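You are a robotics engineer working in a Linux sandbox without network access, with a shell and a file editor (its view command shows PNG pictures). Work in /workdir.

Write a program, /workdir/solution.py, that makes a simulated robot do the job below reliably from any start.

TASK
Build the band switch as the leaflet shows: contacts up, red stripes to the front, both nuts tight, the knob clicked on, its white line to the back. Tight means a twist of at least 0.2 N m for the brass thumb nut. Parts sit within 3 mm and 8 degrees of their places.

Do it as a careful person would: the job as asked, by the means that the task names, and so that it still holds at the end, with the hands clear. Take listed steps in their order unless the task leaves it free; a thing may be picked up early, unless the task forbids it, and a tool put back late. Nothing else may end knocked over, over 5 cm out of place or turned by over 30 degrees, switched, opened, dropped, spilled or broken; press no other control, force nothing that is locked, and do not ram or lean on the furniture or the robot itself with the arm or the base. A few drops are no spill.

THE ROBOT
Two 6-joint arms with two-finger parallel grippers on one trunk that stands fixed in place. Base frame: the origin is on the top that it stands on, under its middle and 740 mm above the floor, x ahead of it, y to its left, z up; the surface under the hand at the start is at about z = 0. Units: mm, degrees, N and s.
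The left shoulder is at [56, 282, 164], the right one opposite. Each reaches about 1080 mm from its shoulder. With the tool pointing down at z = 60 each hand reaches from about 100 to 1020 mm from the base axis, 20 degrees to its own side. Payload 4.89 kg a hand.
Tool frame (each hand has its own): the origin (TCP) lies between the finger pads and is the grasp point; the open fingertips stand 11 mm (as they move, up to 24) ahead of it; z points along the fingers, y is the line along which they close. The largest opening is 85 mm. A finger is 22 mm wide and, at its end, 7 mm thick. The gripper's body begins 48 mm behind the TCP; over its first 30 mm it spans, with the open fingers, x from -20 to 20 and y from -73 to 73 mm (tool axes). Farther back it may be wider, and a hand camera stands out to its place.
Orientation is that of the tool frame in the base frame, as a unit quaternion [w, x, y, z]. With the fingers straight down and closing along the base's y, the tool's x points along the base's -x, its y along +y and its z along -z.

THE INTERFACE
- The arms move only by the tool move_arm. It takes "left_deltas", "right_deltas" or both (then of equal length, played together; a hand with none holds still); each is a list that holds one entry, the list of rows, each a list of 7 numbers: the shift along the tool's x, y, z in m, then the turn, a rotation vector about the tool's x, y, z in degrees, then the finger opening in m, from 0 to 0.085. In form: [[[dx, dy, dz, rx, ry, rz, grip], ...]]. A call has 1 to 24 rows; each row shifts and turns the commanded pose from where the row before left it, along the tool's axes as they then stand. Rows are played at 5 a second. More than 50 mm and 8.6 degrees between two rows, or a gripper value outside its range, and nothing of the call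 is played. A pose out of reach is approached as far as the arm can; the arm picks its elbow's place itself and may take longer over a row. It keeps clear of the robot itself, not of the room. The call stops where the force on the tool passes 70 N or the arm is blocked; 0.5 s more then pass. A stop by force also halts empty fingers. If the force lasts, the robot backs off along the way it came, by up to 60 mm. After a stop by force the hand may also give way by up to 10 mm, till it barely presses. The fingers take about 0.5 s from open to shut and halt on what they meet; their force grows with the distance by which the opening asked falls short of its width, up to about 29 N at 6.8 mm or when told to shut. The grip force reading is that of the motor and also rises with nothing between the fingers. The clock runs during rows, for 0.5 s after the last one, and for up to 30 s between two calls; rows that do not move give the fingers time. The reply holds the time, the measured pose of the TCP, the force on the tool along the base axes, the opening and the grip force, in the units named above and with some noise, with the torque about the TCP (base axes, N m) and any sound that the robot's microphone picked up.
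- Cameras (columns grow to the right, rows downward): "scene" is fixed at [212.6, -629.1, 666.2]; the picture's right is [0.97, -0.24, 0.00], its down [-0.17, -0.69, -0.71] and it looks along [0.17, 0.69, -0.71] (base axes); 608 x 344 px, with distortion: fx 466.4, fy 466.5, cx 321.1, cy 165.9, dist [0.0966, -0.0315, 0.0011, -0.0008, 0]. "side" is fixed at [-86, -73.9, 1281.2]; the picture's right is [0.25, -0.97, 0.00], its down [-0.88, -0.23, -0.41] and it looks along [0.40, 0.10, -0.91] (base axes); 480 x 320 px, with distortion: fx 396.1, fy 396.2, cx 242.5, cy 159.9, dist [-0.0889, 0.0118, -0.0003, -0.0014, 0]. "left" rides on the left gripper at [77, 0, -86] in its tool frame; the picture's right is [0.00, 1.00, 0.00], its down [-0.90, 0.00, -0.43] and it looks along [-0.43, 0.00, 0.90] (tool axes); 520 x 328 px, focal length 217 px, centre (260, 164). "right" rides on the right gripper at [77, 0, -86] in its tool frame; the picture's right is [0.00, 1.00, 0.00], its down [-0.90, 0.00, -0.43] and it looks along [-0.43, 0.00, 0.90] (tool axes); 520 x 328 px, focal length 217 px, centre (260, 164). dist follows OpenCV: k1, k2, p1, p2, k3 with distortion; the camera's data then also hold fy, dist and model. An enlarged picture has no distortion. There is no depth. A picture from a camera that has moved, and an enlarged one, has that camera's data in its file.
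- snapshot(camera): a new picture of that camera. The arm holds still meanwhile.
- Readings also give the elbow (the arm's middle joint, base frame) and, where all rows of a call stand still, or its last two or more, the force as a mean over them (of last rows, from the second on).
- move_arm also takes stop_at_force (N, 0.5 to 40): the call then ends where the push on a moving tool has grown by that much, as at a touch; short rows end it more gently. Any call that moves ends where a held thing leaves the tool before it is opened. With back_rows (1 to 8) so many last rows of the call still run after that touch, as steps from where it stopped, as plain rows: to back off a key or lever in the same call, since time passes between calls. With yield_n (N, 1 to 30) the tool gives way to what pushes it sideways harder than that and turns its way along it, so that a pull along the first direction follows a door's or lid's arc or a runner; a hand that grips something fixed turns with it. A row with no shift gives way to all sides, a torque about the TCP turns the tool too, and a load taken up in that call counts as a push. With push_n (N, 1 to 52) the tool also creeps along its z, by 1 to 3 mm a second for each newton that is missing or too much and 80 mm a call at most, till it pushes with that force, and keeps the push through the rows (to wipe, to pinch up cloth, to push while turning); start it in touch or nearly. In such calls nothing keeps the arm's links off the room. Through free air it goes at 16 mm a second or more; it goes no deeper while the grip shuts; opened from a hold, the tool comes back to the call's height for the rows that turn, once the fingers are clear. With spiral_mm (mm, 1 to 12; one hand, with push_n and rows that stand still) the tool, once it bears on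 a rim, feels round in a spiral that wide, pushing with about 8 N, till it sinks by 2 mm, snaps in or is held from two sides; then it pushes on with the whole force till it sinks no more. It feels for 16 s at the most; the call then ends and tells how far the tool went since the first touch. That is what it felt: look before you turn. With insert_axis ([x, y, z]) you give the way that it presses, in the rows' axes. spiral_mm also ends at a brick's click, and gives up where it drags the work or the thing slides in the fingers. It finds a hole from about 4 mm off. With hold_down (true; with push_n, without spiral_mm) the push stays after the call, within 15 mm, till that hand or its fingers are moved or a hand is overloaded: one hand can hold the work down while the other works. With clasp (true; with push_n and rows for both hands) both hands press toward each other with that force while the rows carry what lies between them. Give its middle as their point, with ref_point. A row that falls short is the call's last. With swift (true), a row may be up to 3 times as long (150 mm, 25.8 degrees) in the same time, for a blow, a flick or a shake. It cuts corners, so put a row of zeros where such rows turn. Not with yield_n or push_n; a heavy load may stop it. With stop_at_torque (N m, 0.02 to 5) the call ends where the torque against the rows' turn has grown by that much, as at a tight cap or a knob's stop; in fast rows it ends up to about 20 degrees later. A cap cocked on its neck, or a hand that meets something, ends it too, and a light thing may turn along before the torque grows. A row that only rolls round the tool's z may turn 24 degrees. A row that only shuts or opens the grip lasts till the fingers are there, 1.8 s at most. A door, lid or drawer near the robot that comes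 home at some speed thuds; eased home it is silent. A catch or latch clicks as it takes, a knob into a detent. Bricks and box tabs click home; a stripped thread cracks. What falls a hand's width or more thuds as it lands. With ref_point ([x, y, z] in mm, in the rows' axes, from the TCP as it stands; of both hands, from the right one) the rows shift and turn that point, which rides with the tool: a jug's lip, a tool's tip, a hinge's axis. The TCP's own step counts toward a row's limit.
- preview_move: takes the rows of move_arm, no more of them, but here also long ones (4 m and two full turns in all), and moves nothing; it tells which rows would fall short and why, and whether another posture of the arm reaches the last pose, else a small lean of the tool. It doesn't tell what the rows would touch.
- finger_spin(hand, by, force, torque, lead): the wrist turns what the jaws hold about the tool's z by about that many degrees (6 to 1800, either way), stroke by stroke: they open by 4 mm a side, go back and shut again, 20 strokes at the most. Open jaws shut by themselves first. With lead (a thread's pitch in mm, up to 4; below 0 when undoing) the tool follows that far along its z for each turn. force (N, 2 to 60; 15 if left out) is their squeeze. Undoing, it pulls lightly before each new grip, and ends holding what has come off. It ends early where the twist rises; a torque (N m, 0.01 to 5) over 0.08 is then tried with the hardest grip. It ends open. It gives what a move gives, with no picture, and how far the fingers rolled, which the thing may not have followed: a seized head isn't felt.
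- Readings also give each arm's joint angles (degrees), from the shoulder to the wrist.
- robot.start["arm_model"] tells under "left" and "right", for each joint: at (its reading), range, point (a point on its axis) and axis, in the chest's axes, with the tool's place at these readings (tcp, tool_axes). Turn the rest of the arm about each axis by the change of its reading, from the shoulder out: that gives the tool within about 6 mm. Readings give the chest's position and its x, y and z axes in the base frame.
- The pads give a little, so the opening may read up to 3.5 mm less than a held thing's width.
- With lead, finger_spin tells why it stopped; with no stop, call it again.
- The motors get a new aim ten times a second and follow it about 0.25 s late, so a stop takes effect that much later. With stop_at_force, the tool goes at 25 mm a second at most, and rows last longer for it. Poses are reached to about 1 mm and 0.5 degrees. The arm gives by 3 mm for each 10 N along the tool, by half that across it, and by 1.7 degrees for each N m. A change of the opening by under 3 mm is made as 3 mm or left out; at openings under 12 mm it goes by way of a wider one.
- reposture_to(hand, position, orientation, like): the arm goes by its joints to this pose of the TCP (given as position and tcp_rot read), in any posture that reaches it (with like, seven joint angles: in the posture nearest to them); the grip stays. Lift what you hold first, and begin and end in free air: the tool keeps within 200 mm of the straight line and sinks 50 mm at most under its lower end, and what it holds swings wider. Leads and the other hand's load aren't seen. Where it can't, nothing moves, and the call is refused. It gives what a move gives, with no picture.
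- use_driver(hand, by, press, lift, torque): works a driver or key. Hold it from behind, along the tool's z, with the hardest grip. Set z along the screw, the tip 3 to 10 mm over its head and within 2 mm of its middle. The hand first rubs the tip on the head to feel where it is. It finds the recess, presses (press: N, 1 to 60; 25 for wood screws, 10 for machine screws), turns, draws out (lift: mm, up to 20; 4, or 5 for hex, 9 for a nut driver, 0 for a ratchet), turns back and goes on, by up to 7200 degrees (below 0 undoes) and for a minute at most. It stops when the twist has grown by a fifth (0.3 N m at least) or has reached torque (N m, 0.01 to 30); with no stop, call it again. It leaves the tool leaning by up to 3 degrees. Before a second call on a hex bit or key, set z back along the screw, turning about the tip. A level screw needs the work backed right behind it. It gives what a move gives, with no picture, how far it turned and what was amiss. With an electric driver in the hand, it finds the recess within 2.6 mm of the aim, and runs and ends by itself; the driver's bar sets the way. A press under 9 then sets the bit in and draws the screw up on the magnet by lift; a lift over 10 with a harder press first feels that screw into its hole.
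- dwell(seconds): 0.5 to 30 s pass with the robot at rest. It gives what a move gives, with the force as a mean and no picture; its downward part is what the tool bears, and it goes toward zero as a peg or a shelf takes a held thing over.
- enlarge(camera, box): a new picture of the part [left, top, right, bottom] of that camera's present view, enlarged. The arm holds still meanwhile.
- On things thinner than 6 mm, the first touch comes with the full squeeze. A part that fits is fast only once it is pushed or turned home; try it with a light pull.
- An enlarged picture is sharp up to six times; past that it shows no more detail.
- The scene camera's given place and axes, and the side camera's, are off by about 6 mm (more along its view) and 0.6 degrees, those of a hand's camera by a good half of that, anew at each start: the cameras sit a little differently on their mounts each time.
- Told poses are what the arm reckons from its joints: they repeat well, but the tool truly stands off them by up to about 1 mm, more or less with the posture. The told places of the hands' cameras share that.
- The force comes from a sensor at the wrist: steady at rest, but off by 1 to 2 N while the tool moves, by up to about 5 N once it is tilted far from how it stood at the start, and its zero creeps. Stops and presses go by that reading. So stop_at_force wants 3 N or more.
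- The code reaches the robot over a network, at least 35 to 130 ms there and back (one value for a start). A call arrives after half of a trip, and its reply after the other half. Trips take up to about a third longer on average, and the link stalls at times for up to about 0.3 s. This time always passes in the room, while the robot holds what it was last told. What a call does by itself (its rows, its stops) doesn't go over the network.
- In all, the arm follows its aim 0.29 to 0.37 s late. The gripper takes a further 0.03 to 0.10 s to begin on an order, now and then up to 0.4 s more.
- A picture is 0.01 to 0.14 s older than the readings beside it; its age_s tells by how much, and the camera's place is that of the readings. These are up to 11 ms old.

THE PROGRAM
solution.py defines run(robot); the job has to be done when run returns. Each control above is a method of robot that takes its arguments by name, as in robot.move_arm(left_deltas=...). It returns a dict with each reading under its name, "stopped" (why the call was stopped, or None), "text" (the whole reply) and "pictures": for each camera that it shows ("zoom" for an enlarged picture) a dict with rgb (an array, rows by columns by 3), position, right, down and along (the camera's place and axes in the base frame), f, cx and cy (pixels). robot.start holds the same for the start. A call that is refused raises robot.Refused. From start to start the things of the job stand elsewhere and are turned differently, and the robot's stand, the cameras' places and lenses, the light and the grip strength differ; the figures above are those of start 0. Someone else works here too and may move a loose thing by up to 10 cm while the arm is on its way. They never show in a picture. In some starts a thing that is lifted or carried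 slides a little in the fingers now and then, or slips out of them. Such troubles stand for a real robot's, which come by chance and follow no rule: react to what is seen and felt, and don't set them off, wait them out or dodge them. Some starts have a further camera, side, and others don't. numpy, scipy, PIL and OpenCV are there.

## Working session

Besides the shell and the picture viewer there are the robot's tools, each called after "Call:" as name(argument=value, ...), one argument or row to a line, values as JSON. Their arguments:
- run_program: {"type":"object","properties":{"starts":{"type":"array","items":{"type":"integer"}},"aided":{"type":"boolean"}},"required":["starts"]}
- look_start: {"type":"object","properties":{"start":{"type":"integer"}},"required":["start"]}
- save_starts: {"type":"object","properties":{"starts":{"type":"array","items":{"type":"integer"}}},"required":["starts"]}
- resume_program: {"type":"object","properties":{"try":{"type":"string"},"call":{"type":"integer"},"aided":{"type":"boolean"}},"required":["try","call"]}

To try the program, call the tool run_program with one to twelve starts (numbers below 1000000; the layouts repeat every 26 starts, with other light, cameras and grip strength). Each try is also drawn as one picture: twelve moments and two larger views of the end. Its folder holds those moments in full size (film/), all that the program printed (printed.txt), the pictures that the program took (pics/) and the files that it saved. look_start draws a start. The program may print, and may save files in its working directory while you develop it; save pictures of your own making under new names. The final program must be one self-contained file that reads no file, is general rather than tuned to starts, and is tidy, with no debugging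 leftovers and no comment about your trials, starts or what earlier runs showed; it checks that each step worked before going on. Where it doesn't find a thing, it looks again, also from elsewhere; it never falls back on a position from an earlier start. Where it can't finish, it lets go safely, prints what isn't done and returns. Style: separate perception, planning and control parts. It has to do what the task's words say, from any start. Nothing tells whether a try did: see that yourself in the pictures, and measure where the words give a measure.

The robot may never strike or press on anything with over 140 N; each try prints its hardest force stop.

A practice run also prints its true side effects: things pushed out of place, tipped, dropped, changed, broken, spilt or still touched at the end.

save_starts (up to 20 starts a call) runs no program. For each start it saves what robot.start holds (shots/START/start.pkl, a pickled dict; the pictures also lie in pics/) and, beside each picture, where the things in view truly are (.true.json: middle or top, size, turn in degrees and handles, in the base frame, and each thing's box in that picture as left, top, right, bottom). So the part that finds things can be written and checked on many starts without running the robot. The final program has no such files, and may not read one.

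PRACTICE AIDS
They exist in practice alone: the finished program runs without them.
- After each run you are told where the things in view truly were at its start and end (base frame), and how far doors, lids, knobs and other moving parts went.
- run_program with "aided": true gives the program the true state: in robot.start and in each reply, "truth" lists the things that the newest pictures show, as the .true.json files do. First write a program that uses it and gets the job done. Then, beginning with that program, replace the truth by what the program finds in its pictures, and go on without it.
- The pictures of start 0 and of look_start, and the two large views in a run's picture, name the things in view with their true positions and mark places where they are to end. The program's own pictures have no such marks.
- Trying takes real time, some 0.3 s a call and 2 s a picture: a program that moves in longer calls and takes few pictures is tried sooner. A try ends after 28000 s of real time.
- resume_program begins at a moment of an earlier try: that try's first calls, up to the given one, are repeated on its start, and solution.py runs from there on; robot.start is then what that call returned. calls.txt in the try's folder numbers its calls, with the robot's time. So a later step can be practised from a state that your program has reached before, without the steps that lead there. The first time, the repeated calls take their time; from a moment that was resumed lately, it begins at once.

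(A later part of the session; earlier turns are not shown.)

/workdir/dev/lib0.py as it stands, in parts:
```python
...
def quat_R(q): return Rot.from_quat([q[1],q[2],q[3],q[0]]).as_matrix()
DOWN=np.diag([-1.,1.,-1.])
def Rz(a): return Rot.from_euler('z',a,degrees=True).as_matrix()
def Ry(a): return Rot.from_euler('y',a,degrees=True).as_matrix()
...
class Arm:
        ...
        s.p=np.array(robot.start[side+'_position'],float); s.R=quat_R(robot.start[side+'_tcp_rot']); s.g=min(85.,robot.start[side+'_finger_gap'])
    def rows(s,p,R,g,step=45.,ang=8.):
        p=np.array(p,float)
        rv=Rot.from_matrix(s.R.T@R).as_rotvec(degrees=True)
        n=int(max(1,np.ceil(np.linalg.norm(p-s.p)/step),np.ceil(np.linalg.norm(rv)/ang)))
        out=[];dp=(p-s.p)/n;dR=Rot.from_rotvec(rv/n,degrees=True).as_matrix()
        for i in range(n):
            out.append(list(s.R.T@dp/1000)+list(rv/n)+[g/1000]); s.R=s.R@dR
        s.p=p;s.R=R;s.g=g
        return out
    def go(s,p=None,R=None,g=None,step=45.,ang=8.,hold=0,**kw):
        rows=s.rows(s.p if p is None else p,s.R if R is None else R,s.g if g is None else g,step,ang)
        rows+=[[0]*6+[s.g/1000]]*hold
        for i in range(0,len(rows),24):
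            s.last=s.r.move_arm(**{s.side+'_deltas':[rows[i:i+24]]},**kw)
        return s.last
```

Call:
run_program(
  starts=[0],
  aided=true,
)

```text
start 0: the program ran to its end; ended at 10 s after 13 calls; force stops 0; side effects: none; picture: runs/004_start0/film.png
truly, at the start (base frame, mm): white wafer middle [337.0, 236.0, 21.0], turned -72.0 degrees; brown wafer middle [253.0, 209.0, 21.0], turned -72.0 degrees; blue dial plate middle [421.0, 262.0, 20.0], turned -72.0 degrees; long white spacer middle [428.0, -124.0, 18.0], turned -74.0 degrees; short brass spacer middle [441.0, -172.0, 15.0], turned -74.0 degrees; long white spacer middle [454.0, -220.0, 18.0], turned -74.0 degrees; long white spacer middle [375.0, -139.0, 18.0], turned -74.0 degrees; short brass spacer middle [388.0, -187.0, 15.0], turned -74.0 degrees; long white spacer middle [401.0, -235.0, 18.0], turned -74.0 degrees; brass thumb nut middle [408.0, -52.0, 7.0], turned -73.0 degrees; brass thumb nut middle [220.0, -93.0, 7.0], turned -88.0 degrees; pointer knob middle [222.0, -163.0, 11.0], turned -104.0 degrees; peg board middle [414.0, -180.0, 9.0], turned -74.0 degrees; leaflet middle [634.0, 50.0, 133.0], turned -90.0 degrees; switch part carton middle [670.0, 520.0, 35.0], turned -85.0 degrees; wafer rest middle [337.0, 236.0, 9.0], turned -72.0 degrees
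truly, at the end (base frame, mm): white wafer middle [337.0, 236.0, 21.0], turned -72.0 degrees; brown wafer middle [253.0, 209.0, 21.0], turned -72.0 degrees; blue dial plate middle [421.0, 262.0, 20.0], turned -72.0 degrees; long white spacer middle [428.0, -124.0, 18.0], turned -74.0 degrees; short brass spacer middle [441.0, -172.0, 15.0], turned -74.0 degrees; long white spacer middle [454.0, -220.0, 18.0], turned -74.0 degrees; long white spacer middle [375.0, -139.0, 18.0], turned -74.0 degrees; short brass spacer middle [388.0, -187.0, 15.0], turned -74.0 degrees; long white spacer middle [401.0, -235.0, 18.0], turned -74.0 degrees; brass thumb nut middle [408.0, -52.0, 7.0], turned -73.0 degrees; brass thumb nut middle [220.0, -93.0, 7.0], turned -88.0 degrees; pointer knob middle [222.0, -163.0, 11.0], turned -104.0 degrees; wafer rest middle [337.0, 236.0, 9.0], turned -72.0 degrees; switch frame middle [300.0, 50.0, 55.0], turned -90.0 degrees; peg board middle [414.0, -180.0, 9.0], turned -74.0 degrees; leaflet middle [634.0, 50.0, 133.0], turned -90.0 degrees
e: [0.5, 0.4, -0.4]
left_ft_torque: [-0.05, 0.08, 0.0]
left_finger_gap: 85.3
left_gripper_force: 0.0
left_joint angles: [-9.6, -34.3, 0.0, 120.4, 86.1, 90.0, -9.7]
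left_elbow: [-174.9, 373.1, 515.0]
right_position: [440.0, 49.6, 250.1]
right_tcp_rot: [0.299, 0.001, 0.954, -0.002]
right_contact_force: [-0.2, 0.6, 0.3]
right_ft_torque: [-0.06, -0.05, -0.05]
right_finger_gap: 85.3
right_gripper_force: 0.1
right_joint angles: [48.1, 9.6, 0.0, 107.1, 141.4, 115.3, 42.6]
right_elbow: [102.1, -363.1, 583.0]
right joints allow a turn about the tool's z of: [130.0, -210.0]
chest position: [-0.1, -0.0, 164.0]
chest axes: [[1.0, 0.0, 0.0], [0.0, 1.0, 0.0], [0.0, 0.0, 1.0]]
taken
1.73 times; it has an f, cx and cy of its own (328, 520, 3)
3.45 times; it has an f, cx and cy of its own (328, 520, 3)
3.45 times; it has an f, cx and cy of its own (328, 520, 3)
3.45 times; it has an f, cx and cy of its own (328, 520, 3)
3.45 times; it has an f, cx and cy of its own (328, 520, 3)
time: 7.8
left_position: [330.5, 330.2, 299.7]
left_tcp_rot: [0.0, 0.0, 1.0, 0.0]
left_contact_force: [-0.1, 0.1, -0.4]
left_ft_torque: [-0.01, -0.01, 0.01]
left_finger_gap: 85.3
left_gripper_force: 0.1
left_joint angles: [-9.6, -34.3, 0.0, 120.4, 86.1, 90.0, -9.7]
left_elbow: [-174.9, 373.1, 515.0]
right_position: [330.3, 50.5, 200.8]
right_tcp_rot: [0.002, 0.0, 1.0, 0.001]
right_contact_force: [0.8, 0.2, 0.9]
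right_ft_torque: [-0.02, 0.11, 0.0]
right_finger_gap: 85.3
right_gripper_force: 0.2
right_joint angles: [45.8, 8.1, 0.0, 103.2, 111.5, 90.1, 45.9]
right_elbow: [96.9, -371.8, 585.1]
right joints allow a turn about the tool's z of: [130.0, -220.0]
chest position: [-0.1, -0.0, 164.0]
chest axes: [[1.0, 0.0, 0.0], [0.0, 1.0, 0.0], [0.0, 0.0, 1.0]]
time: 9.5
left_position: [349.7, 260.3, 129.9]
left_tcp_rot: [-0.002, 0.0, 1.0, 0.001]
left_contact_force: [0.2, -0.7, 0.0]
left_ft_torque: [0.09, 0.03, 0.0]
left_finger_gap: 85.3
left_gripper_force: 0.0
left_joint angles: [5.1, -18.8, 0.0, 138.5, 119.5, 90.1, 5.1]
left_elbow: [-77.1, 425.1, 566.0]
right_position: [330.3, 50.4, 199.8]
right_tcp_rot: [0.001, 0.0, 1.0, 0.001]
right_contact_force: [0.7, 0.6, 1.0]
right_ft_torque: [-0.08, 0.09, 0.01]
right_finger_gap: 85.3
right_gripper_force: 0.1
right_joint angles: [45.8, 8.1, 0.0, 103.3, 111.5, 90.0, 45.8]
right_elbow: [96.9, -371.8, 585.1]
left joints allow a turn about the tool's z of: [180.0, -170.0]
chest position: [-0.1, -0.0, 164.0]
chest axes: [[1.0, 0.0, 0.0], [0.0, 1.0, 0.0], [0.0, 0.0, 1.0]]
```

```bash
cd /workdir; ls runs/004_start0 runs/004_start0/*/; cat runs/004_start0/calls.txt; head -30 runs/004_start0/printed.txt
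```

```text
runs/004_start0:
calls.txt
film
film.png
pics
printed.txt
solution.py

runs/004_start0/film/:
00_0s.png
01_0s.png
02_0s.png
03_5s.png
04_5s.png
05_5s.png
06_5s.png
07_5s.png
08_5s.png
09_10s.png
10_10s.png
11_10s.png

runs/004_start0/pics/:
000_left.json
000_left.png
000_right.json
000_right.png
000_scene.json
000_scene.png
000_side.json
000_side.png
005_right.json
005_right.png
006_zoom.json
006_zoom.png
007_zoom.json
007_zoom.png
008_zoom.json
008_zoom.png
009_zoom.json
009_zoom.png
010_zoom.json
010_zoom.png
012_zoom.json
012_zoom.png
014_zoom.json
014_zoom.png
1 2.3 s move_arm
2 3.7 s move_arm
3 5.4 s move_arm
4 5.5 s snapshot
5 5.6 s enlarge
6 5.8 s enlarge
7 5.9 s enlarge
8 6.0 s enlarge
9 6.1 s enlarge
10 7.8 s move_arm
11 7.8 s enlarge
12 9.5 s move_arm
13 9.6 s enlarge
time: 2.3
left_position: [329.5, 330.0, 299.4]
left_tcp_rot: [0.002, 0.0, 1.0, -0.001]
left_contact_force: [0.2, 0.3, -0.2]
left_ft_torque: [-0.04, 0.04, 0.01]
left_finger_gap: 85.3
left_gripper_force: 0.0
left_joint angles: [-9.8, -34.6, 0.0, 120.6, 86.2, 89.9, -9.8]
left_elbow: [-177.0, 372.1, 514.1]
right_position: [522.0, -205.7, 276.2]
right_tcp_rot: [0.0, 0.0, 1.0, 0.0]
right_contact_force: [-0.3, 0.2, 0.2]
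right_ft_torque: [-0.03, -0.04, 0.0]
right_finger_gap: 85.3
right_gripper_force: 0.1
right_joint angles: [9.6, 0.8, 0.0, 99.6, 100.4, 90.0, 9.7]
right_elbow: [64.9, -412.0, 589.1]
left joints allow a turn about the tool's z of: [160.0, -180.0]
chest position: [-0.1, -0.0, 164.0]
chest axes: [[1.0, 0.0001, 0.0], [-0.0001, 1.0, 0.0], [0.0, 0.0, 1.0]]
dict_keys(['stopped', 'text', 'time', 'left_position', 'left_tcp_rot', 'left_contact_force', 'left_ft_torque', 'left_finger_gap', 'left_gripper_force', 'left_joint angles', 'left_elbow', 'right_position', 'right_tcp_rot', 'right_contact_force', 'right_ft_torque', 'right_finger_gap', 'right_gripper_force', 'right_joint angles', 'right_elbow', "left joints allow a turn about the tool's z of", 'chest position', 'chest axes', 'truth', 'pictures']) []
time: 3.7
left_position: [330.4, 330.2, 299.7]
left_tcp_rot: [0.0, 0.0, 1.0, 0.0]
left_contact_force: [0.2, 0.5, -0.1]
left_ft_torque: [-0.07, 0.04, 0.01]
left_finger_gap: 85.3
left_gripper_force: 0.1
left_joint angles: [-9.6, -34.3, 0.0, 120.4, 86.1, 90.0, -9.7]
left_elbow: [-174.9, 373.1, 515.0]
```

View /workdir/runs/004_start0/film.png

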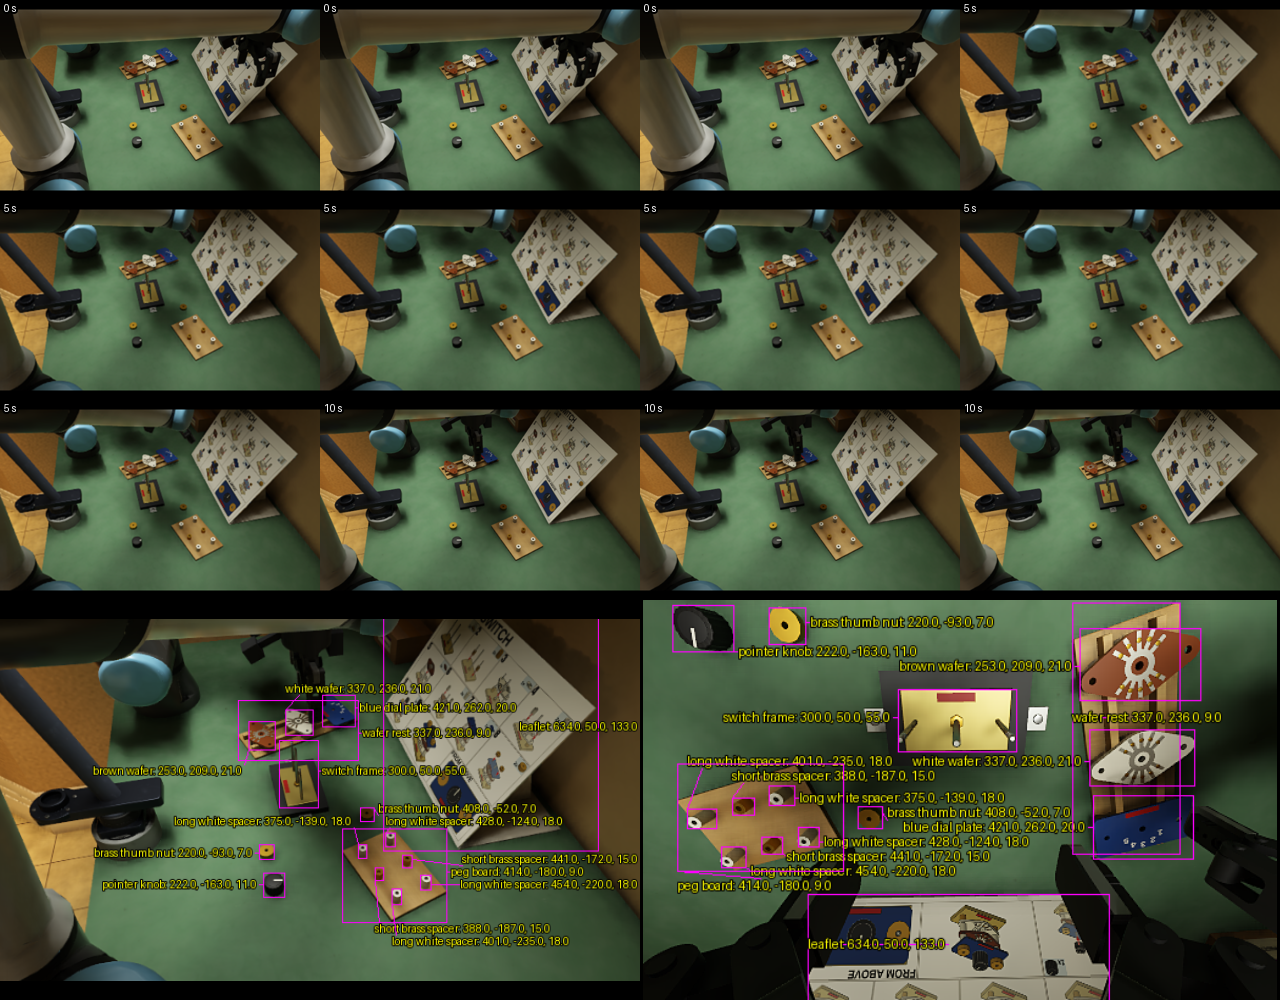

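```bash
cd /workdir; python3 -c "
import cv2,numpy as np
P='runs/004_start0/pics/'
im=lambda n:cv2.imread(P+n+'.png')
a=np.vstack([np.hstack([im('007_zoom'),im('008_zoom')]),np.hstack([im('009_zoom'),im('010_zoom')])])
cv2.imwrite('pics/leaf.png',cv2.resize(a[::-1,::-1],None,fx=1.5,fy=1.5,interpolation=cv2.INTER_CUBIC))
a=np.vstack([np.hstack([im('005_right')[::-1,::-1],im('006_zoom')[::-1,::-1]]),np.hstack([im('012_zoom'),im('014_zoom')])])
cv2.imwrite('pics/a.png',cv2.resize(a,None,fx=1.5,fy=1.5,interpolation=cv2.INTER_CUBIC))
"
```

```text
(no output)
```

View /workdir/pics/leaf.png

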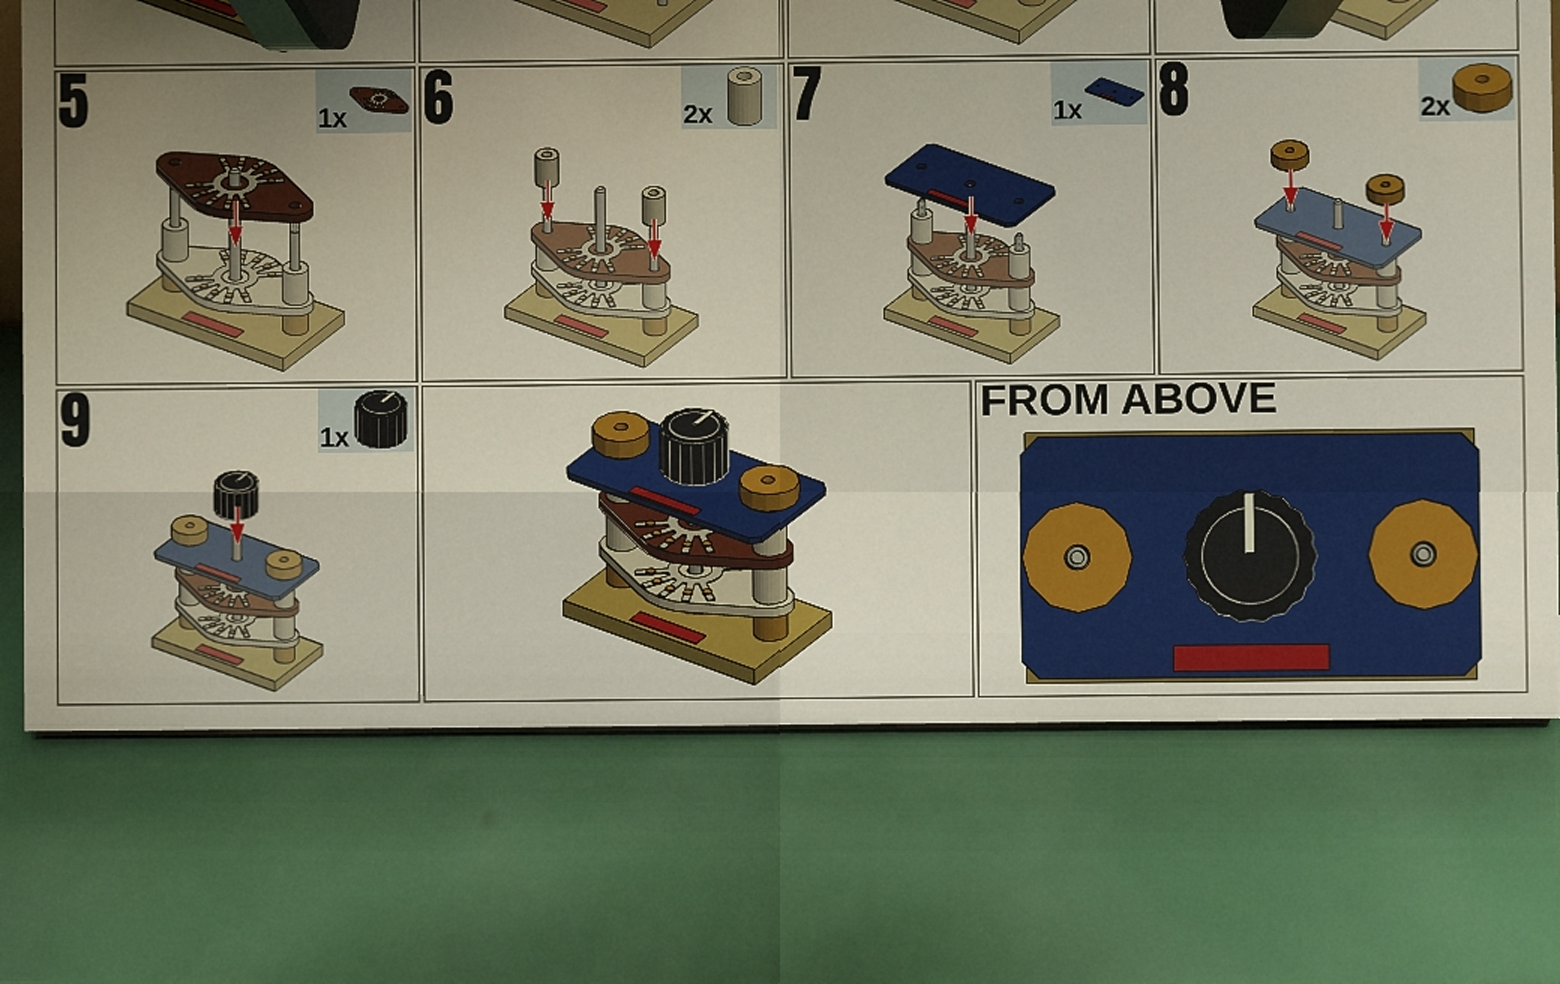

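View /workdir/pics/a.png

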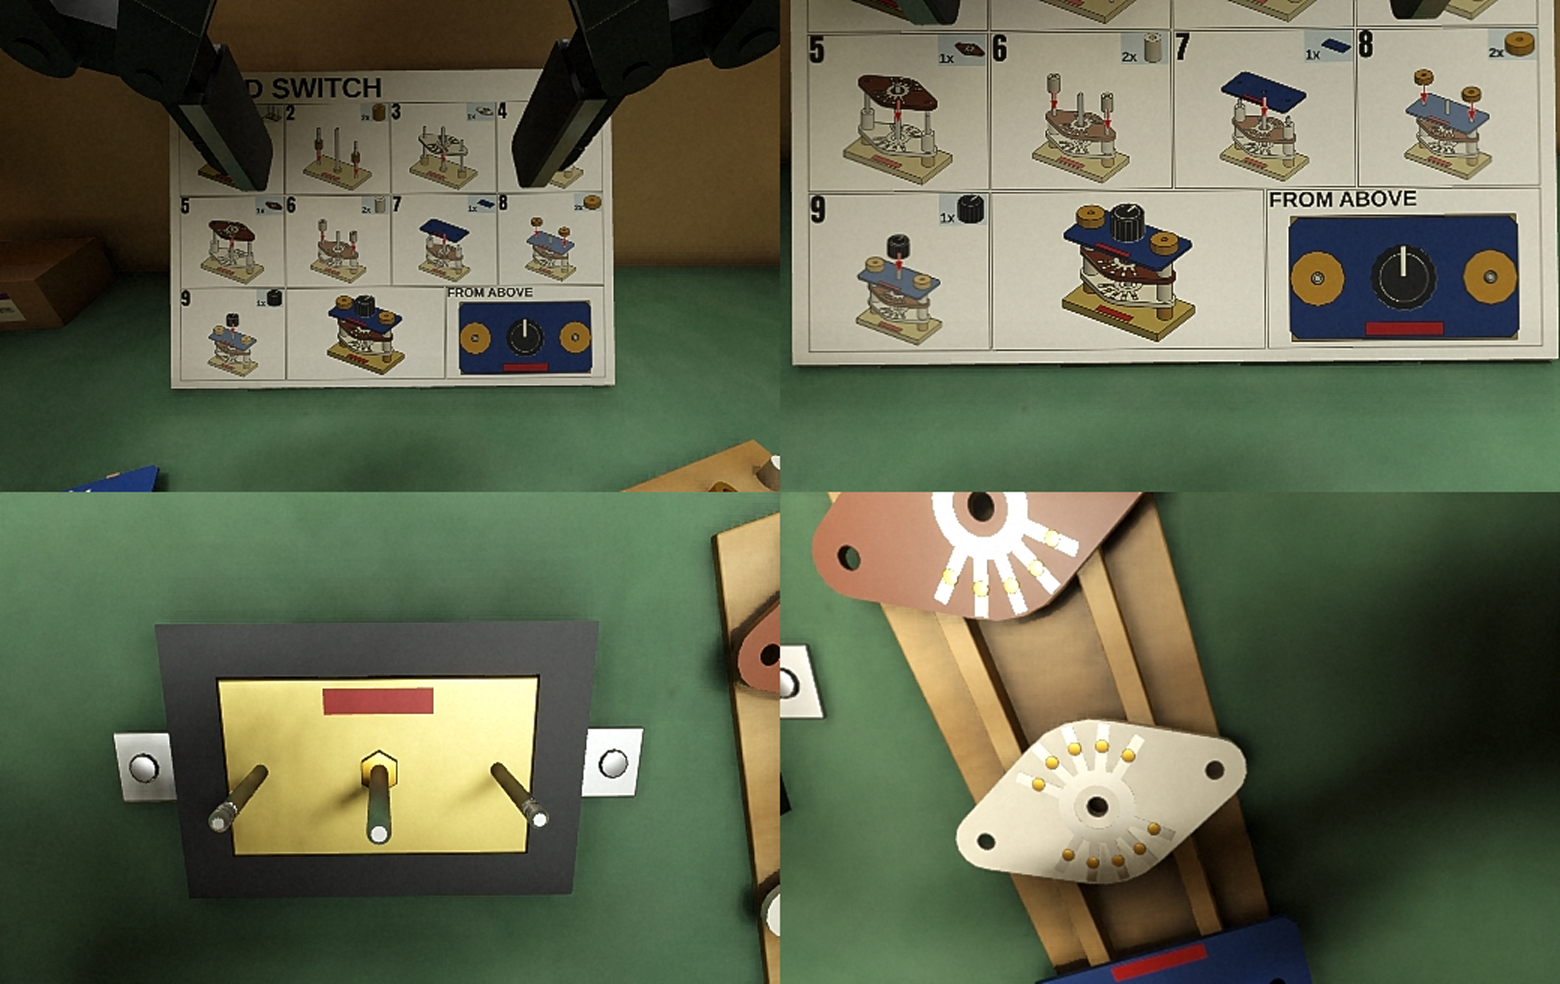

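```bash
cd /workdir; cat >> dev/lib0.py <<'E'
CAMP=np.array([77.,0,-86.])
def proj(pic,P):
    d=np.atleast_2d(P)-pic['position']
    z=d@pic['along']
    return np.stack([pic['cx']+pic['f']*(d@pic['right'])/z,pic['cy']+pic['f']*(d@pic['down'])/z],-1)
CAMR=np.array([[0,-0.9026,-0.4305],[1,0,0],[0,-0.4305,0.9026]])
LOG=[]
def shot(robot,arm,P=None,half=None,tag=''):
    if P is None:
        r=robot.snapshot(camera=arm.side); pic=r['pictures'][arm.side]; box=None
    else:
        c=arm.p+arm.R@CAMP; d=(arm.R@CAMR).T@(np.array(P)-c)
        u=260+217.4*d[0]/d[2]; v=164+217.4*d[1]/d[2]; w=max(217.4*half/d[2],43.4); h=w*328/520
        u=np.clip(u,w,520-w); v=np.clip(v,h,328-h)
        box=[int(round(x)) for x in (u-w,v-h,u+w,v+h)]
        r=robot.enlarge(camera=arm.side,box=box); pic=r['pictures']['zoom']
    LOG.append(dict(tag=tag,pic=pic,box=box,side=arm.side,r={k:v for k,v in r.items() if k!='pictures'},last={k:v for k,v in arm.last.items() if k!='pictures'},cmd=(arm.p.copy(),arm.R.copy())))
    pickle.dump(LOG,open('log.pkl','wb'))
    return pic
def brief(r,side):
    return 't %.1f p %s q %s F %s T %s gap %s gf %s stop %s'%(r['time'],r[side+'_position'],r[side+'_tcp_rot'],r[side+'_contact_force'],r[side+'_ft_torque'],r[side+'_finger_gap'],r[side+'_gripper_force'],r['stopped'])
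def campose(target,dist,yaw,tilt):
    """tool pose, tool leaning by tilt about its y; target on the optical line v=110"""
    R=Rz(yaw)@Ry(tilt)@DOWN
    ray=R@CAMR@np.array([0,(120-164)/217.4,1]); ray/=np.linalg.norm(ray)
    return np.array(target)-ray*dist-R@CAMP,R
E
cat > dev/e2.py <<'E'
def run(robot):
    L=Arm(robot,'left');A=Arm(robot,'right')
    L.go([450,450,300])
    A.go([400,-100,300])
    F=np.array([300,50,40.])
    for yaw,tilt,dist in [(0,0,220),(0,15,200),(0,-25,230),(90,0,220),(90,20,200),(-90,0,220),(-90,20,200),(150,0,220)]:
        p,R=campose(F,dist,yaw,tilt)
        A.go(p,R,hold=3); print(yaw,tilt,p.round(1),brief(A.last,'right'))
        shot(robot,A,F,100,'frame')
    # close side look at rod tips
    A.go([300,-50,250],Rz(90)@DOWN)
    p,R=campose([300,10,88],150,90,-45); print(p)
    A.go(p+[0,0,20],R,hold=3); print(brief(A.last,'right'))
    shot(robot,A,None,None,'side'); shot(robot,A,[300,10,88],20,'rodtip'); shot(robot,A,[300,50,98],20,'shafttip'); shot(robot,A,[300,50,20],50,'base')
    A.go([300,-50,250],Rz(90)@DOWN)
    for name,P in [('spacer',[375,-139,28]),('brass',[388,-187,22]),('nut',[220,-93,13]),('knob',[222,-163,22])]:
        for tilt in (14,-25):
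            p,R=campose(P,170,90,tilt); A.go(p,R,hold=2); print(name,p.round(1),brief(A.last,'right')); shot(robot,A,P,30,name)
    A.go([300,-280,100],Rz(90)@DOWN)
    for g in (85,56,30,26,14,0):
        A.go([300,-280,35],g=g,hold=4); print('free',g,brief(A.last,'right'))
        if g in (56,14): shot(robot,A,None,None,'grip%d'%g)
        r=A.go([300,-280,5],step=2,stop_at_force=4); print('touch',g,brief(r,'right')); 
        if g==85: print(r['text'])
        r=robot.dwell(seconds=0.5); print('   ',brief(r,'right'))
        r=robot.move_arm(right_deltas=[[[0,0,-0.01,0,0,0,g/1000]]+[[0,0,0,0,0,0,g/1000]]*2]); print('   up10',brief(r,'right'))
        A.p=np.array(r['right_position'])
    A.go([300,-280,200])
    for name,P in [('white',[337,236,21]),('brown',[253,209,21]),('dial',[421,262,21])]:
        for tilt in (14,-25):
            p,R=campose(P,180,-72,tilt); L.go(p+[0,0,0],R,hold=2); print(name,p.round(1),brief(L.last,'left')); shot(robot,L,P,62,name)
E
cat dev/lib0.py dev/e2.py > solution.py
```

```text
(no output)
```

Call:
run_program(
  starts=[0],
  aided=true,
)

```text
start 0: the program ran to its end; ended at 97 s after 82 calls; force stops 6, the hardest at 78 N; side effects: band leaflet is still touched; picture: runs/005_start0/film.png
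truly, at the start (base frame, mm): white wafer middle [337.0, 236.0, 21.0], turned -72.0 degrees; brown wafer middle [253.0, 209.0, 21.0], turned -72.0 degrees; blue dial plate middle [421.0, 262.0, 20.0], turned -72.0 degrees; long white spacer middle [428.0, -124.0, 18.0], turned -74.0 degrees; short brass spacer middle [441.0, -172.0, 15.0], turned -74.0 degrees; long white spacer middle [454.0, -220.0, 18.0], turned -74.0 degrees; long white spacer middle [375.0, -139.0, 18.0], turned -74.0 degrees; short brass spacer middle [388.0, -187.0, 15.0], turned -74.0 degrees; long white spacer middle [401.0, -235.0, 18.0], turned -74.0 degrees; brass thumb nut middle [408.0, -52.0, 7.0], turned -73.0 degrees; brass thumb nut middle [220.0, -93.0, 7.0], turned -88.0 degrees; pointer knob middle [222.0, -163.0, 11.0], turned -104.0 degrees; peg board middle [414.0, -180.0, 9.0], turned -74.0 degrees; leaflet middle [634.0, 50.0, 133.0], turned -90.0 degrees; switch part carton middle [670.0, 520.0, 35.0], turned -85.0 degrees; wafer rest middle [337.0, 236.0, 9.0], turned -72.0 degrees
truly, at the end (base frame, mm): white wafer middle [337.0, 236.0, 21.0], turned -72.0 degrees; brown wafer middle [253.0, 209.0, 21.0], turned -72.0 degrees; blue dial plate middle [421.0, 262.0, 20.0], turned -72.0 degrees; long white spacer middle [428.0, -124.0, 18.0], turned -74.0 degrees; short brass spacer middle [441.0, -172.0, 15.0], turned -74.0 degrees; long white spacer middle [454.0, -220.0, 18.0], turned -74.0 degrees; long white spacer middle [375.0, -139.0, 18.0], turned -74.0 degrees; short brass spacer middle [388.0, -187.0, 15.0], turned -74.0 degrees; long white spacer middle [401.0, -235.0, 18.0], turned -74.0 degrees; brass thumb nut middle [408.0, -52.0, 7.0], turned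 -73.0 degrees; brass thumb nut middle [220.0, -93.0, 7.0], turned -88.0 degrees; pointer knob middle [222.0, -163.0, 11.0], turned -104.0 degrees; leaflet middle [665.0, 79.0, 140.0], turned -90.0 degrees; wafer rest middle [337.0, 236.0, 9.0], turned -72.0 degrees; switch frame middle [300.0, 50.0, 55.0], turned -90.0 degrees; switch part carton middle [670.0, 520.0, 35.0], turned -85.0 degrees
w 2 (right hand): the force on the tool passed its limit at 70 N (the readings are from after the stop); the commanded pose is now the measured one
touch 14 t 75.3 p [552.1, 155.2, 50.5] q [0.005, 0.903, 0.424, -0.069] F [-3.9, -0.4, 2.8] T [0.17, -0.4, 0.25] gap 13.9 gf 0.1 stop stopped in row 4 (right hand): the force on the tool changed by as much as was asked; the commanded pose now lies on the row's line, as far along as the tool got
    t 76.4 p [552.0, 155.8, 50.9] q [0.002, 0.903, 0.424, -0.07] F [-3.7, 0.8, 2.8] T [0.06, -0.38, 0.33] gap 13.9 gf 0.0 stop None
   up10 t 77.7 p [553.9, 155.3, 59.8] q [0.0, 0.904, 0.42, -0.075] F [0.3, 0.3, 0.0] T [-0.05, 0.05, 0.01] gap 13.9 gf 0.0 stop None
free 0 t 78.7 p [565.5, 161.4, 64.6] q [0.006, 0.906, 0.419, -0.056] F [-4.4, -0.8, 2.3] T [0.11, -0.26, 0.14] gap 0.0 gf 0.1 stop stopped in row 3 (right hand): the force on the tool passed its limit at 70 N (the readings are from after the stop); the commanded pose is now the measured one
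touch 0 t 79.8 p [565.7, 161.3, 64.7] q [0.005, 0.905, 0.423, -0.056] F [-3.2, -0.3, 2.4] T [0.07, -0.23, 0.16] gap 0.0 gf 0.0 stop stopped in row 3 (right hand): the force on the tool changed by as much as was asked; the commanded pose now lies on the row's line, as far along as the tool got
    t 80.9 p [565.8, 161.6, 65.1] q [0.004, 0.905, 0.421, -0.059] F [-3.9, -0.9, 3.5] T [0.18, -0.36, 0.22] gap 0.0 gf 0.1 stop None
   up10 t 82.2 p [567.5, 161.4, 74.2] q [0.005, 0.906, 0.419, -0.064] F [-1.1, 0.6, 0.4] T [-0.09, -0.05, 0.13] gap 0.0 gf 0.0 stop None
white [353.6 184.9  98.9] t 86.3 p [353.3, 184.3, 99.0] q [-0.099, 0.583, 0.803, 0.072] F [-0.3, -0.4, 0.0] T [0.05, -0.03, -0.01] gap 85.3 gf 0.0 stop None
white [334.7 242.9 115.4] t 88.5 p [334.4, 242.4, 114.8] q [0.177, 0.574, 0.789, -0.128] F [1.3, 0.2, -0.4] T [-0.04, 0.17, -0.07] gap 85.3 gf 0.2 stop None
brown [269.6 157.9  98.9] t 90.7 p [269.9, 157.6, 98.3] q [-0.097, 0.585, 0.802, 0.071] F [-0.5, -1.4, 0.0] T [0.2, -0.06, -0.01] gap 85.3 gf 0.1 stop None
brown [250.7 215.9 115.4] t 92.9 p [250.7, 215.0, 115.0] q [0.173, 0.575, 0.789, -0.127] F [1.2, 0.3, 0.0] T [-0.03, 0.17, -0.07] gap 85.3 gf 0.1 stop None
dial [437.6 210.9  98.9] t 94.9 p [431.7, 210.9, 99.1] q [-0.091, 0.583, 0.804, 0.065] F [-0.7, -1.3, 0.2] T [0.16, -0.1, -0.03] gap 85.3 gf 0.1 stop None
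dial [418.7 268.9 115.4] t 97.1 p [412.8, 268.5, 114.0] q [0.185, 0.573, 0.787, -0.133] F [0.9, 0.3, 0.1] T [-0.04, 0.12, -0.05] gap 85.3 gf 0.1 stop None
```

```bash
cd /workdir; cut -c1-330 runs/005_start0/printed.txt | head -24; ls runs/005_start0
```

```text
0 0 [323.6  50.  167.4] t 5.6 p [323.8, 50.2, 167.8] q [0.0, 0.0, 1.0, 0.0] F [0.3, 0.4, 0.6] T [-0.05, 0.03, 0.0] gap 85.3 gf 0.1 stop None
0 15 [355.4  50.  137. ] t 7.5 p [356.0, 50.1, 137.7] q [-0.129, -0.001, 0.992, 0.001] F [0.1, 0.1, 1.3] T [-0.03, -0.05, 0.02] gap 85.3 gf 0.0 stop None
0 -25 [261.2  50.  173.2] t 10.1 p [261.3, 50.3, 174.2] q [0.216, 0.001, 0.976, 0.002] F [0.7, 0.7, 0.0] T [-0.08, 0.07, -0.05] gap 85.3 gf 0.0 stop None
90 0 [300.   73.6 167.4] t 13.8 p [300.1, 73.5, 167.9] q [0.0, -0.707, 0.707, 0.001] F [0.1, 0.1, 0.3] T [-0.02, 0.01, 0.01] gap 85.3 gf 0.1 stop None
90 20 [300.  113.6 131.8] t 15.8 p [301.0, 113.5, 132.2] q [-0.12, -0.696, 0.697, -0.123] F [0.2, 0.9, 0.6] T [-0.09, 0.02, -0.02] gap 85.3 gf 0.1 stop None
-90 0 [300.   26.4 167.4] t 22.6 p [299.8, 26.5, 167.5] q [0.0, 0.708, 0.706, 0.0] F [0.7, 0.5, 0.5] T [-0.07, 0.11, -0.01] gap 85.3 gf 0.1 stop None
-90 20 [300.  -13.6 131.8] t 24.6 p [300.3, -13.5, 132.6] q [-0.121, 0.697, 0.696, 0.124] F [1.3, -0.4, 1.3] T [-0.02, 0.16, 0.09] gap 85.3 gf 0.1 stop None
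150 0 [279.6  61.8 167.4] t 26.6 p [293.8, 12.4, 144.4] q [-0.091, 0.907, 0.401, 0.091] F [0.8, -0.8, 0.9] T [0.06, 0.1, 0.05] gap 85.3 gf 0.1 stop None
[300.          -3.39404366 158.76286548]
t 30.0 p [270.9, -4.5, 65.5] q [0.068, 0.873, 0.405, -0.263] F [0.7, 0.3, 0.3] T [-0.04, 0.07, 0.0] gap 85.3 gf 0.1 stop None
spacer [375.  -85.3  95.9] t 33.2 p [294.6, 17.4, 137.3] q [-0.096, 0.905, 0.404, 0.098] F [0.0, -0.7, 0.7] T [0.07, -0.01, 0.05] gap 85.3 gf 0.1 stop None
spacer [ 375.  -140.   114.6] t 35.4 p [332.1, 56.4, 156.3] q [0.045, 0.885, 0.411, -0.212] F [0.7, 0.0, 0.5] T [0.01, 0.05, -0.02] gap 85.3 gf 0.0 stop None
brass [ 388.  -133.3   89.9] t 37.0 p [322.8, 59.6, 139.7] q [-0.055, 0.908, 0.414, 0.0] F [0.8, 0.3, 0.6] T [-0.05, 0.11, 0.03] gap 85.3 gf 0.0 stop None
brass [ 388.  -188.   108.6] t 39.2 p [360.7, 102.6, 147.6] q [0.084, 0.857, 0.411, -0.3] F [1.0, 0.6, 0.2] T [-0.08, 0.08, 0.0] gap 85.3 gf 0.0 stop None
nut [220.  -39.3  80.9] t 41.6 p [388.8, -121.1, 131.8] q [-0.056, 0.908, 0.416, 0.002] F [0.5, -0.4, 1.1] T [0.03, 0.08, 0.01] gap 85.3 gf 0.0 stop None
nut [220.  -94.   99.6] t 43.8 p [426.7, -78.1, 140.0] q [0.085, 0.857, 0.41, -0.302] F [0.5, 0.3, 0.0] T [-0.06, 0.05, -0.01] gap 85.3 gf 0.1 stop None
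knob [ 222.  -109.3   89.9] t 46.0 p [432.6, -66.2, 127.9] q [-0.057, 0.907, 0.417, 0.001] F [0.4, -0.7, 1.3] T [0.08, 0.04, 0.01] gap 85.3 gf 0.0 stop None
knob [ 222.  -164.   108.6] t 48.2 p [470.0, -23.3, 135.7] q [0.088, 0.857, 0.411, -0.299] F [1.2, 0.6, 0.7] T [-0.05, 0.08, -0.02] gap 85.3 gf 0.0 stop None
free 85 t 51.7 p [469.5, 109.4, 49.2] q [-0.006, 0.902, 0.418, -0.109] F [0.3, -0.2, 0.9] T [0.02, 0.03, 0.01] gap 85.3 gf 0.0 stop None
touch 85 t 55.3 p [464.3, 106.1, 19.7] q [-0.006, 0.902, 0.418, -0.11] F [0.7, 0.3, 0.7] T [-0.04, 0.07, 0.02] gap 85.3 gf 0.0 stop None
time: 55.3
left_position: [450.1, 449.9, 299.4]
left_tcp_rot: [0.0, 0.0, 1.0, 0.0]
left_contact_force: [0.1, 0.2, 0.1]
calls.txt
film
film.png
log.pkl
pics
printed.txt
solution.py
```

View /workdir/runs/005_start0/film.png

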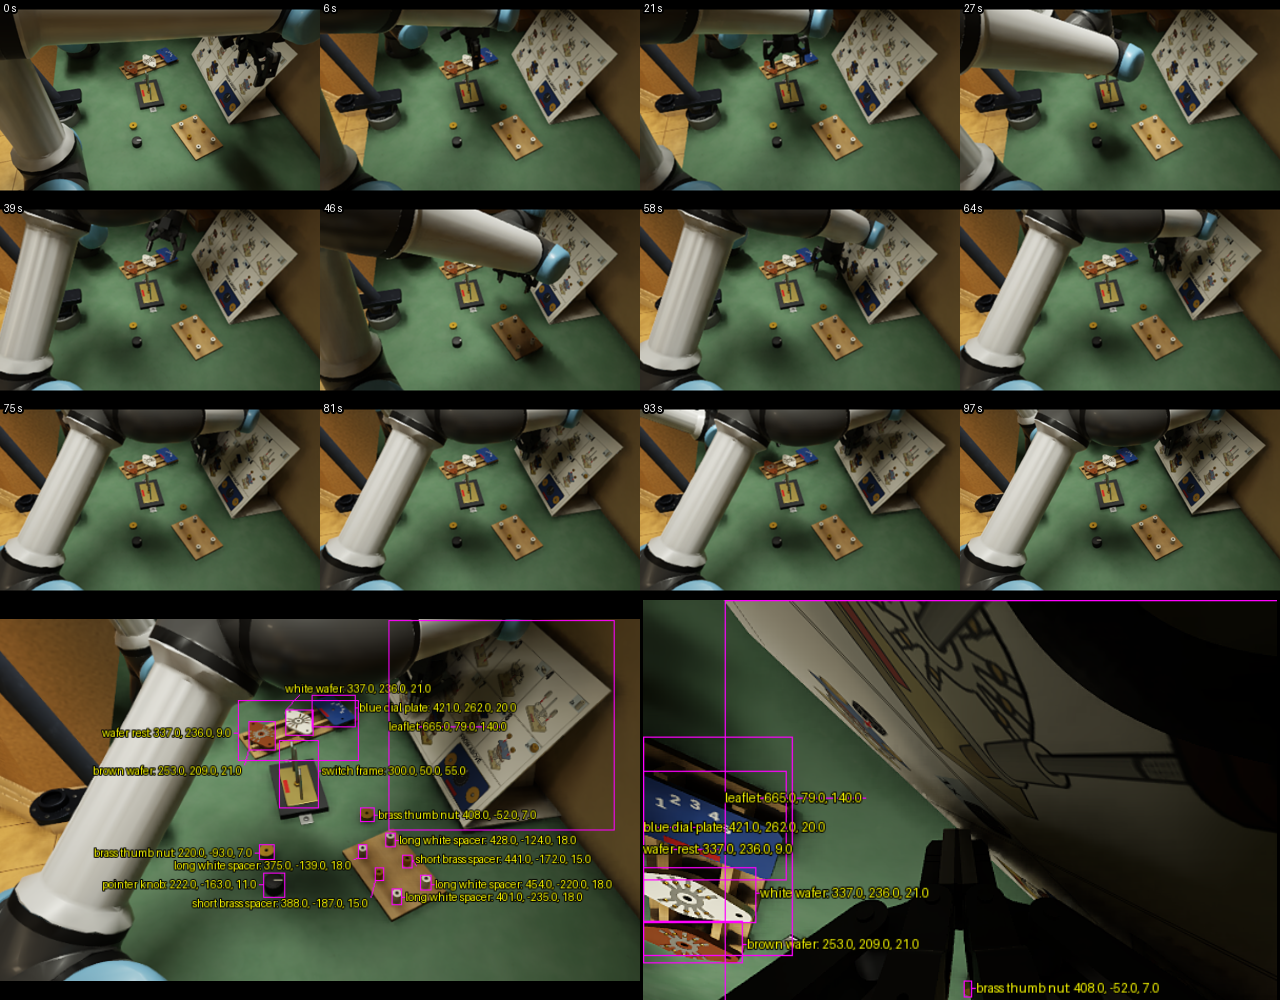

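```bash
cd /workdir; python3 - <<'E'
s=open('dev/lib0.py').read()
old=s[s.index("    def rows(s"):s.index("CAMP=")]
new='''    def meas(s): return np.array(s.last[s.side+'_position'],float),quat_R(s.last[s.side+'_tcp_rot'])
    def sync(s,force=False):
        p,R=s.meas()
        if force or s.last['stopped'] or np.linalg.norm(p-s.p)>3 or Rot.from_matrix(R.T@s.R).magnitude()>0.035:
            print('   sync',p,s.p.round(1),s.last['stopped']); s.p,s.R=p,R
    def rows(s,p,R,g,step=45.,ang=8.):
        p=np.array(p,float)
        e0=Rot.from_matrix(s.R@DOWN).as_euler('ZYX',degrees=True); e1=Rot.from_matrix(R@DOWN).as_euler('ZYX',degrees=True)
        n=int(max(1,np.ceil(np.linalg.norm(p-s.p)/step),np.ceil(np.linalg.norm(e1-e0)/ang)))
        out=[];dp=(p-s.p)/n
        for i in range(n):
            Rn=Rot.from_euler('ZYX',e0+(e1-e0)*(i+1)/n,degrees=True).as_matrix()@DOWN
            out.append(list(s.R.T@dp/1000)+list(Rot.from_matrix(s.R.T@Rn).as_rotvec(degrees=True))+[g/1000]); s.R=Rn
        s.p=p;s.R=R;s.g=g
        return out
    def go(s,p=None,R=None,g=None,step=45.,ang=8.,hold=0,**kw):
        rows=s.rows(s.p if p is None else p,s.R if R is None else R,s.g if g is None else g,step,ang)
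        rows+=[[0]*6+[s.g/1000]]*hold
        for i in range(0,len(rows),24):
            s.last=s.r.move_arm(**{s.side+'_deltas':[rows[i:i+24]]},**kw)
            if s.last['stopped']: break
        s.sync()
        return s.last
'''
open('dev/lib0.py','w').write(s.replace(old,new))
s=open('dev/e2.py').read()
s=s.replace(",(150,0,220)]",",(45,0,220)]").replace("A.p=np.array(r['right_position'])","A.last=r; A.sync(True)")
open('dev/e2.py','w').write(s)
E
cat dev/lib0.py dev/e2.py > solution.py
```

```text
(no output)
```

Call:
run_program(
  starts=[0],
  aided=true,
)

```text
start 0: the program ran to its end; ended at 111 s after 82 calls; force stops 0; side effects: none; picture: runs/006_start0/film.png
truly, at the start (base frame, mm): white wafer middle [337.0, 236.0, 21.0], turned -72.0 degrees; brown wafer middle [253.0, 209.0, 21.0], turned -72.0 degrees; blue dial plate middle [421.0, 262.0, 20.0], turned -72.0 degrees; long white spacer middle [428.0, -124.0, 18.0], turned -74.0 degrees; short brass spacer middle [441.0, -172.0, 15.0], turned -74.0 degrees; long white spacer middle [454.0, -220.0, 18.0], turned -74.0 degrees; long white spacer middle [375.0, -139.0, 18.0], turned -74.0 degrees; short brass spacer middle [388.0, -187.0, 15.0], turned -74.0 degrees; long white spacer middle [401.0, -235.0, 18.0], turned -74.0 degrees; brass thumb nut middle [408.0, -52.0, 7.0], turned -73.0 degrees; brass thumb nut middle [220.0, -93.0, 7.0], turned -88.0 degrees; pointer knob middle [222.0, -163.0, 11.0], turned -104.0 degrees; peg board middle [414.0, -180.0, 9.0], turned -74.0 degrees; leaflet middle [634.0, 50.0, 133.0], turned -90.0 degrees; switch part carton middle [670.0, 520.0, 35.0], turned -85.0 degrees; wafer rest middle [337.0, 236.0, 9.0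], turned -72.0 degrees
truly, at the end (base frame, mm): white wafer middle [337.0, 236.0, 21.0], turned -72.0 degrees; brown wafer middle [253.0, 209.0, 21.0], turned -72.0 degrees; blue dial plate middle [421.0, 262.0, 20.0], turned -72.0 degrees; long white spacer middle [428.0, -124.0, 18.0], turned -74.0 degrees; short brass spacer middle [441.0, -172.0, 15.0], turned -74.0 degrees; long white spacer middle [454.0, -220.0, 18.0], turned -74.0 degrees; long white spacer middle [375.0, -139.0, 18.0], turned -74.0 degrees; short brass spacer middle [388.0, -187.0, 15.0], turned -74.0 degrees; long white spacer middle [401.0, -235.0, 18.0], turned -74.0 degrees; brass thumb nut middle [408.0, -52.0, 7.0], turned -73.0 degrees; brass thumb nut middle [220.0, -93.0, 7.0], turned -88.0 degrees; pointer knob middle [222.0, -163.0, 11.0], turned -104.0 degrees; wafer rest middle [337.0, 236.0, 9.0], turned -72.0 degrees; peg board middle [414.0, -180.0, 9.0], turned -74.0 degrees; switch frame middle [300.0, 50.0, 55.0], turned -90.0 degrees; leaflet middle [634.0, 50.0, 133.0], turned -90.0 degrees
 q [-0.001, 0.708, -0.706, 0.001] F [0.5, 0.6, 0.8] T [-0.09, 0.06, 0.04] gap 13.9 gf 0.1 stop stopped in row 7 (right hand): the force on the tool changed by as much as was asked; the commanded pose now lies on the row's line, as far along as the tool got
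    t 87.8 p [300.5, -279.6, 24.6] q [-0.001, 0.708, -0.706, 0.001] F [0.5, 0.7, 0.8] T [-0.1, 0.07, 0.04] gap 13.9 gf 0.0 stop None
   up10 t 89.2 p [300.1, -279.4, 34.2] q [-0.001, 0.708, -0.706, 0.001] F [0.3, 0.1, 0.8] T [-0.01, 0.05, 0.0] gap 13.9 gf 0.0 stop None
   sync [ 300.1 -279.4   34.2] [ 300.5 -279.6   24.4] None
free 0 t 90.9 p [300.1, -280.5, 34.6] q [-0.001, 0.708, -0.706, 0.001] F [0.7, 0.5, 0.9] T [-0.07, 0.09, 0.01] gap 0.0 gf 21.4 stop None
   sync [ 300.  -280.5   23.8] [ 300. -280.    5.] stopped in row 8 (right hand): the force on the tool changed by as much as was asked; the commanded pose now lies on the row's line, as far along as the tool got
touch 0 t 93.1 p [300.0, -280.5, 23.8] q [-0.001, 0.708, -0.706, 0.001] F [1.0, -0.3, 1.0] T [0.05, 0.14, 0.02] gap 0.0 gf 21.8 stop stopped in row 8 (right hand): the force on the tool changed by as much as was asked; the commanded pose now lies on the row's line, as far along as the tool got
    t 94.2 p [300.0, -280.5, 23.8] q [-0.001, 0.708, -0.706, 0.001] F [0.5, -0.2, 1.6] T [0.04, 0.11, 0.02] gap 0.0 gf 21.6 stop None
   up10 t 95.4 p [299.9, -280.4, 34.3] q [-0.001, 0.708, -0.706, 0.001] F [0.5, 0.4, 0.5] T [-0.06, 0.07, 0.0] gap 0.0 gf 22.1 stop None
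   sync [ 299.9 -280.4   34.3] [ 300.  -280.5   23.8] None
white [353.6 184.9  98.9] t 100.0 p [354.2, 184.1, 97.7] q [-0.099, 0.584, 0.802, 0.073] F [-0.2, -0.4, 0.4] T [0.03, 0.0, 0.0] gap 85.3 gf 0.0 stop None
white [334.7 242.9 115.4] t 102.2 p [335.2, 242.3, 114.8] q [0.174, 0.573, 0.791, -0.128] F [1.3, -0.1, -0.3] T [0.0, 0.17, -0.07] gap 85.3 gf 0.0 stop None
brown [269.6 157.9  98.9] t 104.5 p [270.5, 157.5, 98.6] q [-0.098, 0.583, 0.804, 0.071] F [-0.5, -0.2, -0.1] T [0.0, -0.04, -0.02] gap 85.3 gf 0.0 stop None
brown [250.7 215.9 115.4] t 106.7 p [251.4, 215.3, 114.8] q [0.174, 0.575, 0.789, -0.127] F [0.8, 0.0, 0.1] T [0.02, 0.11, -0.05] gap 85.3 gf 0.1 stop None
dial [437.6 210.9  98.9] t 108.9 p [438.3, 210.2, 98.2] q [-0.097, 0.584, 0.803, 0.071] F [-0.8, -1.1, 0.2] T [0.13, -0.08, -0.03] gap 85.3 gf 0.1 stop None
dial [418.7 268.9 115.4] t 111.1 p [420.0, 268.4, 114.6] q [0.174, 0.576, 0.789, -0.126] F [1.2, 0.4, -0.2] T [-0.06, 0.16, -0.07] gap 85.3 gf 0.1 stop None
```

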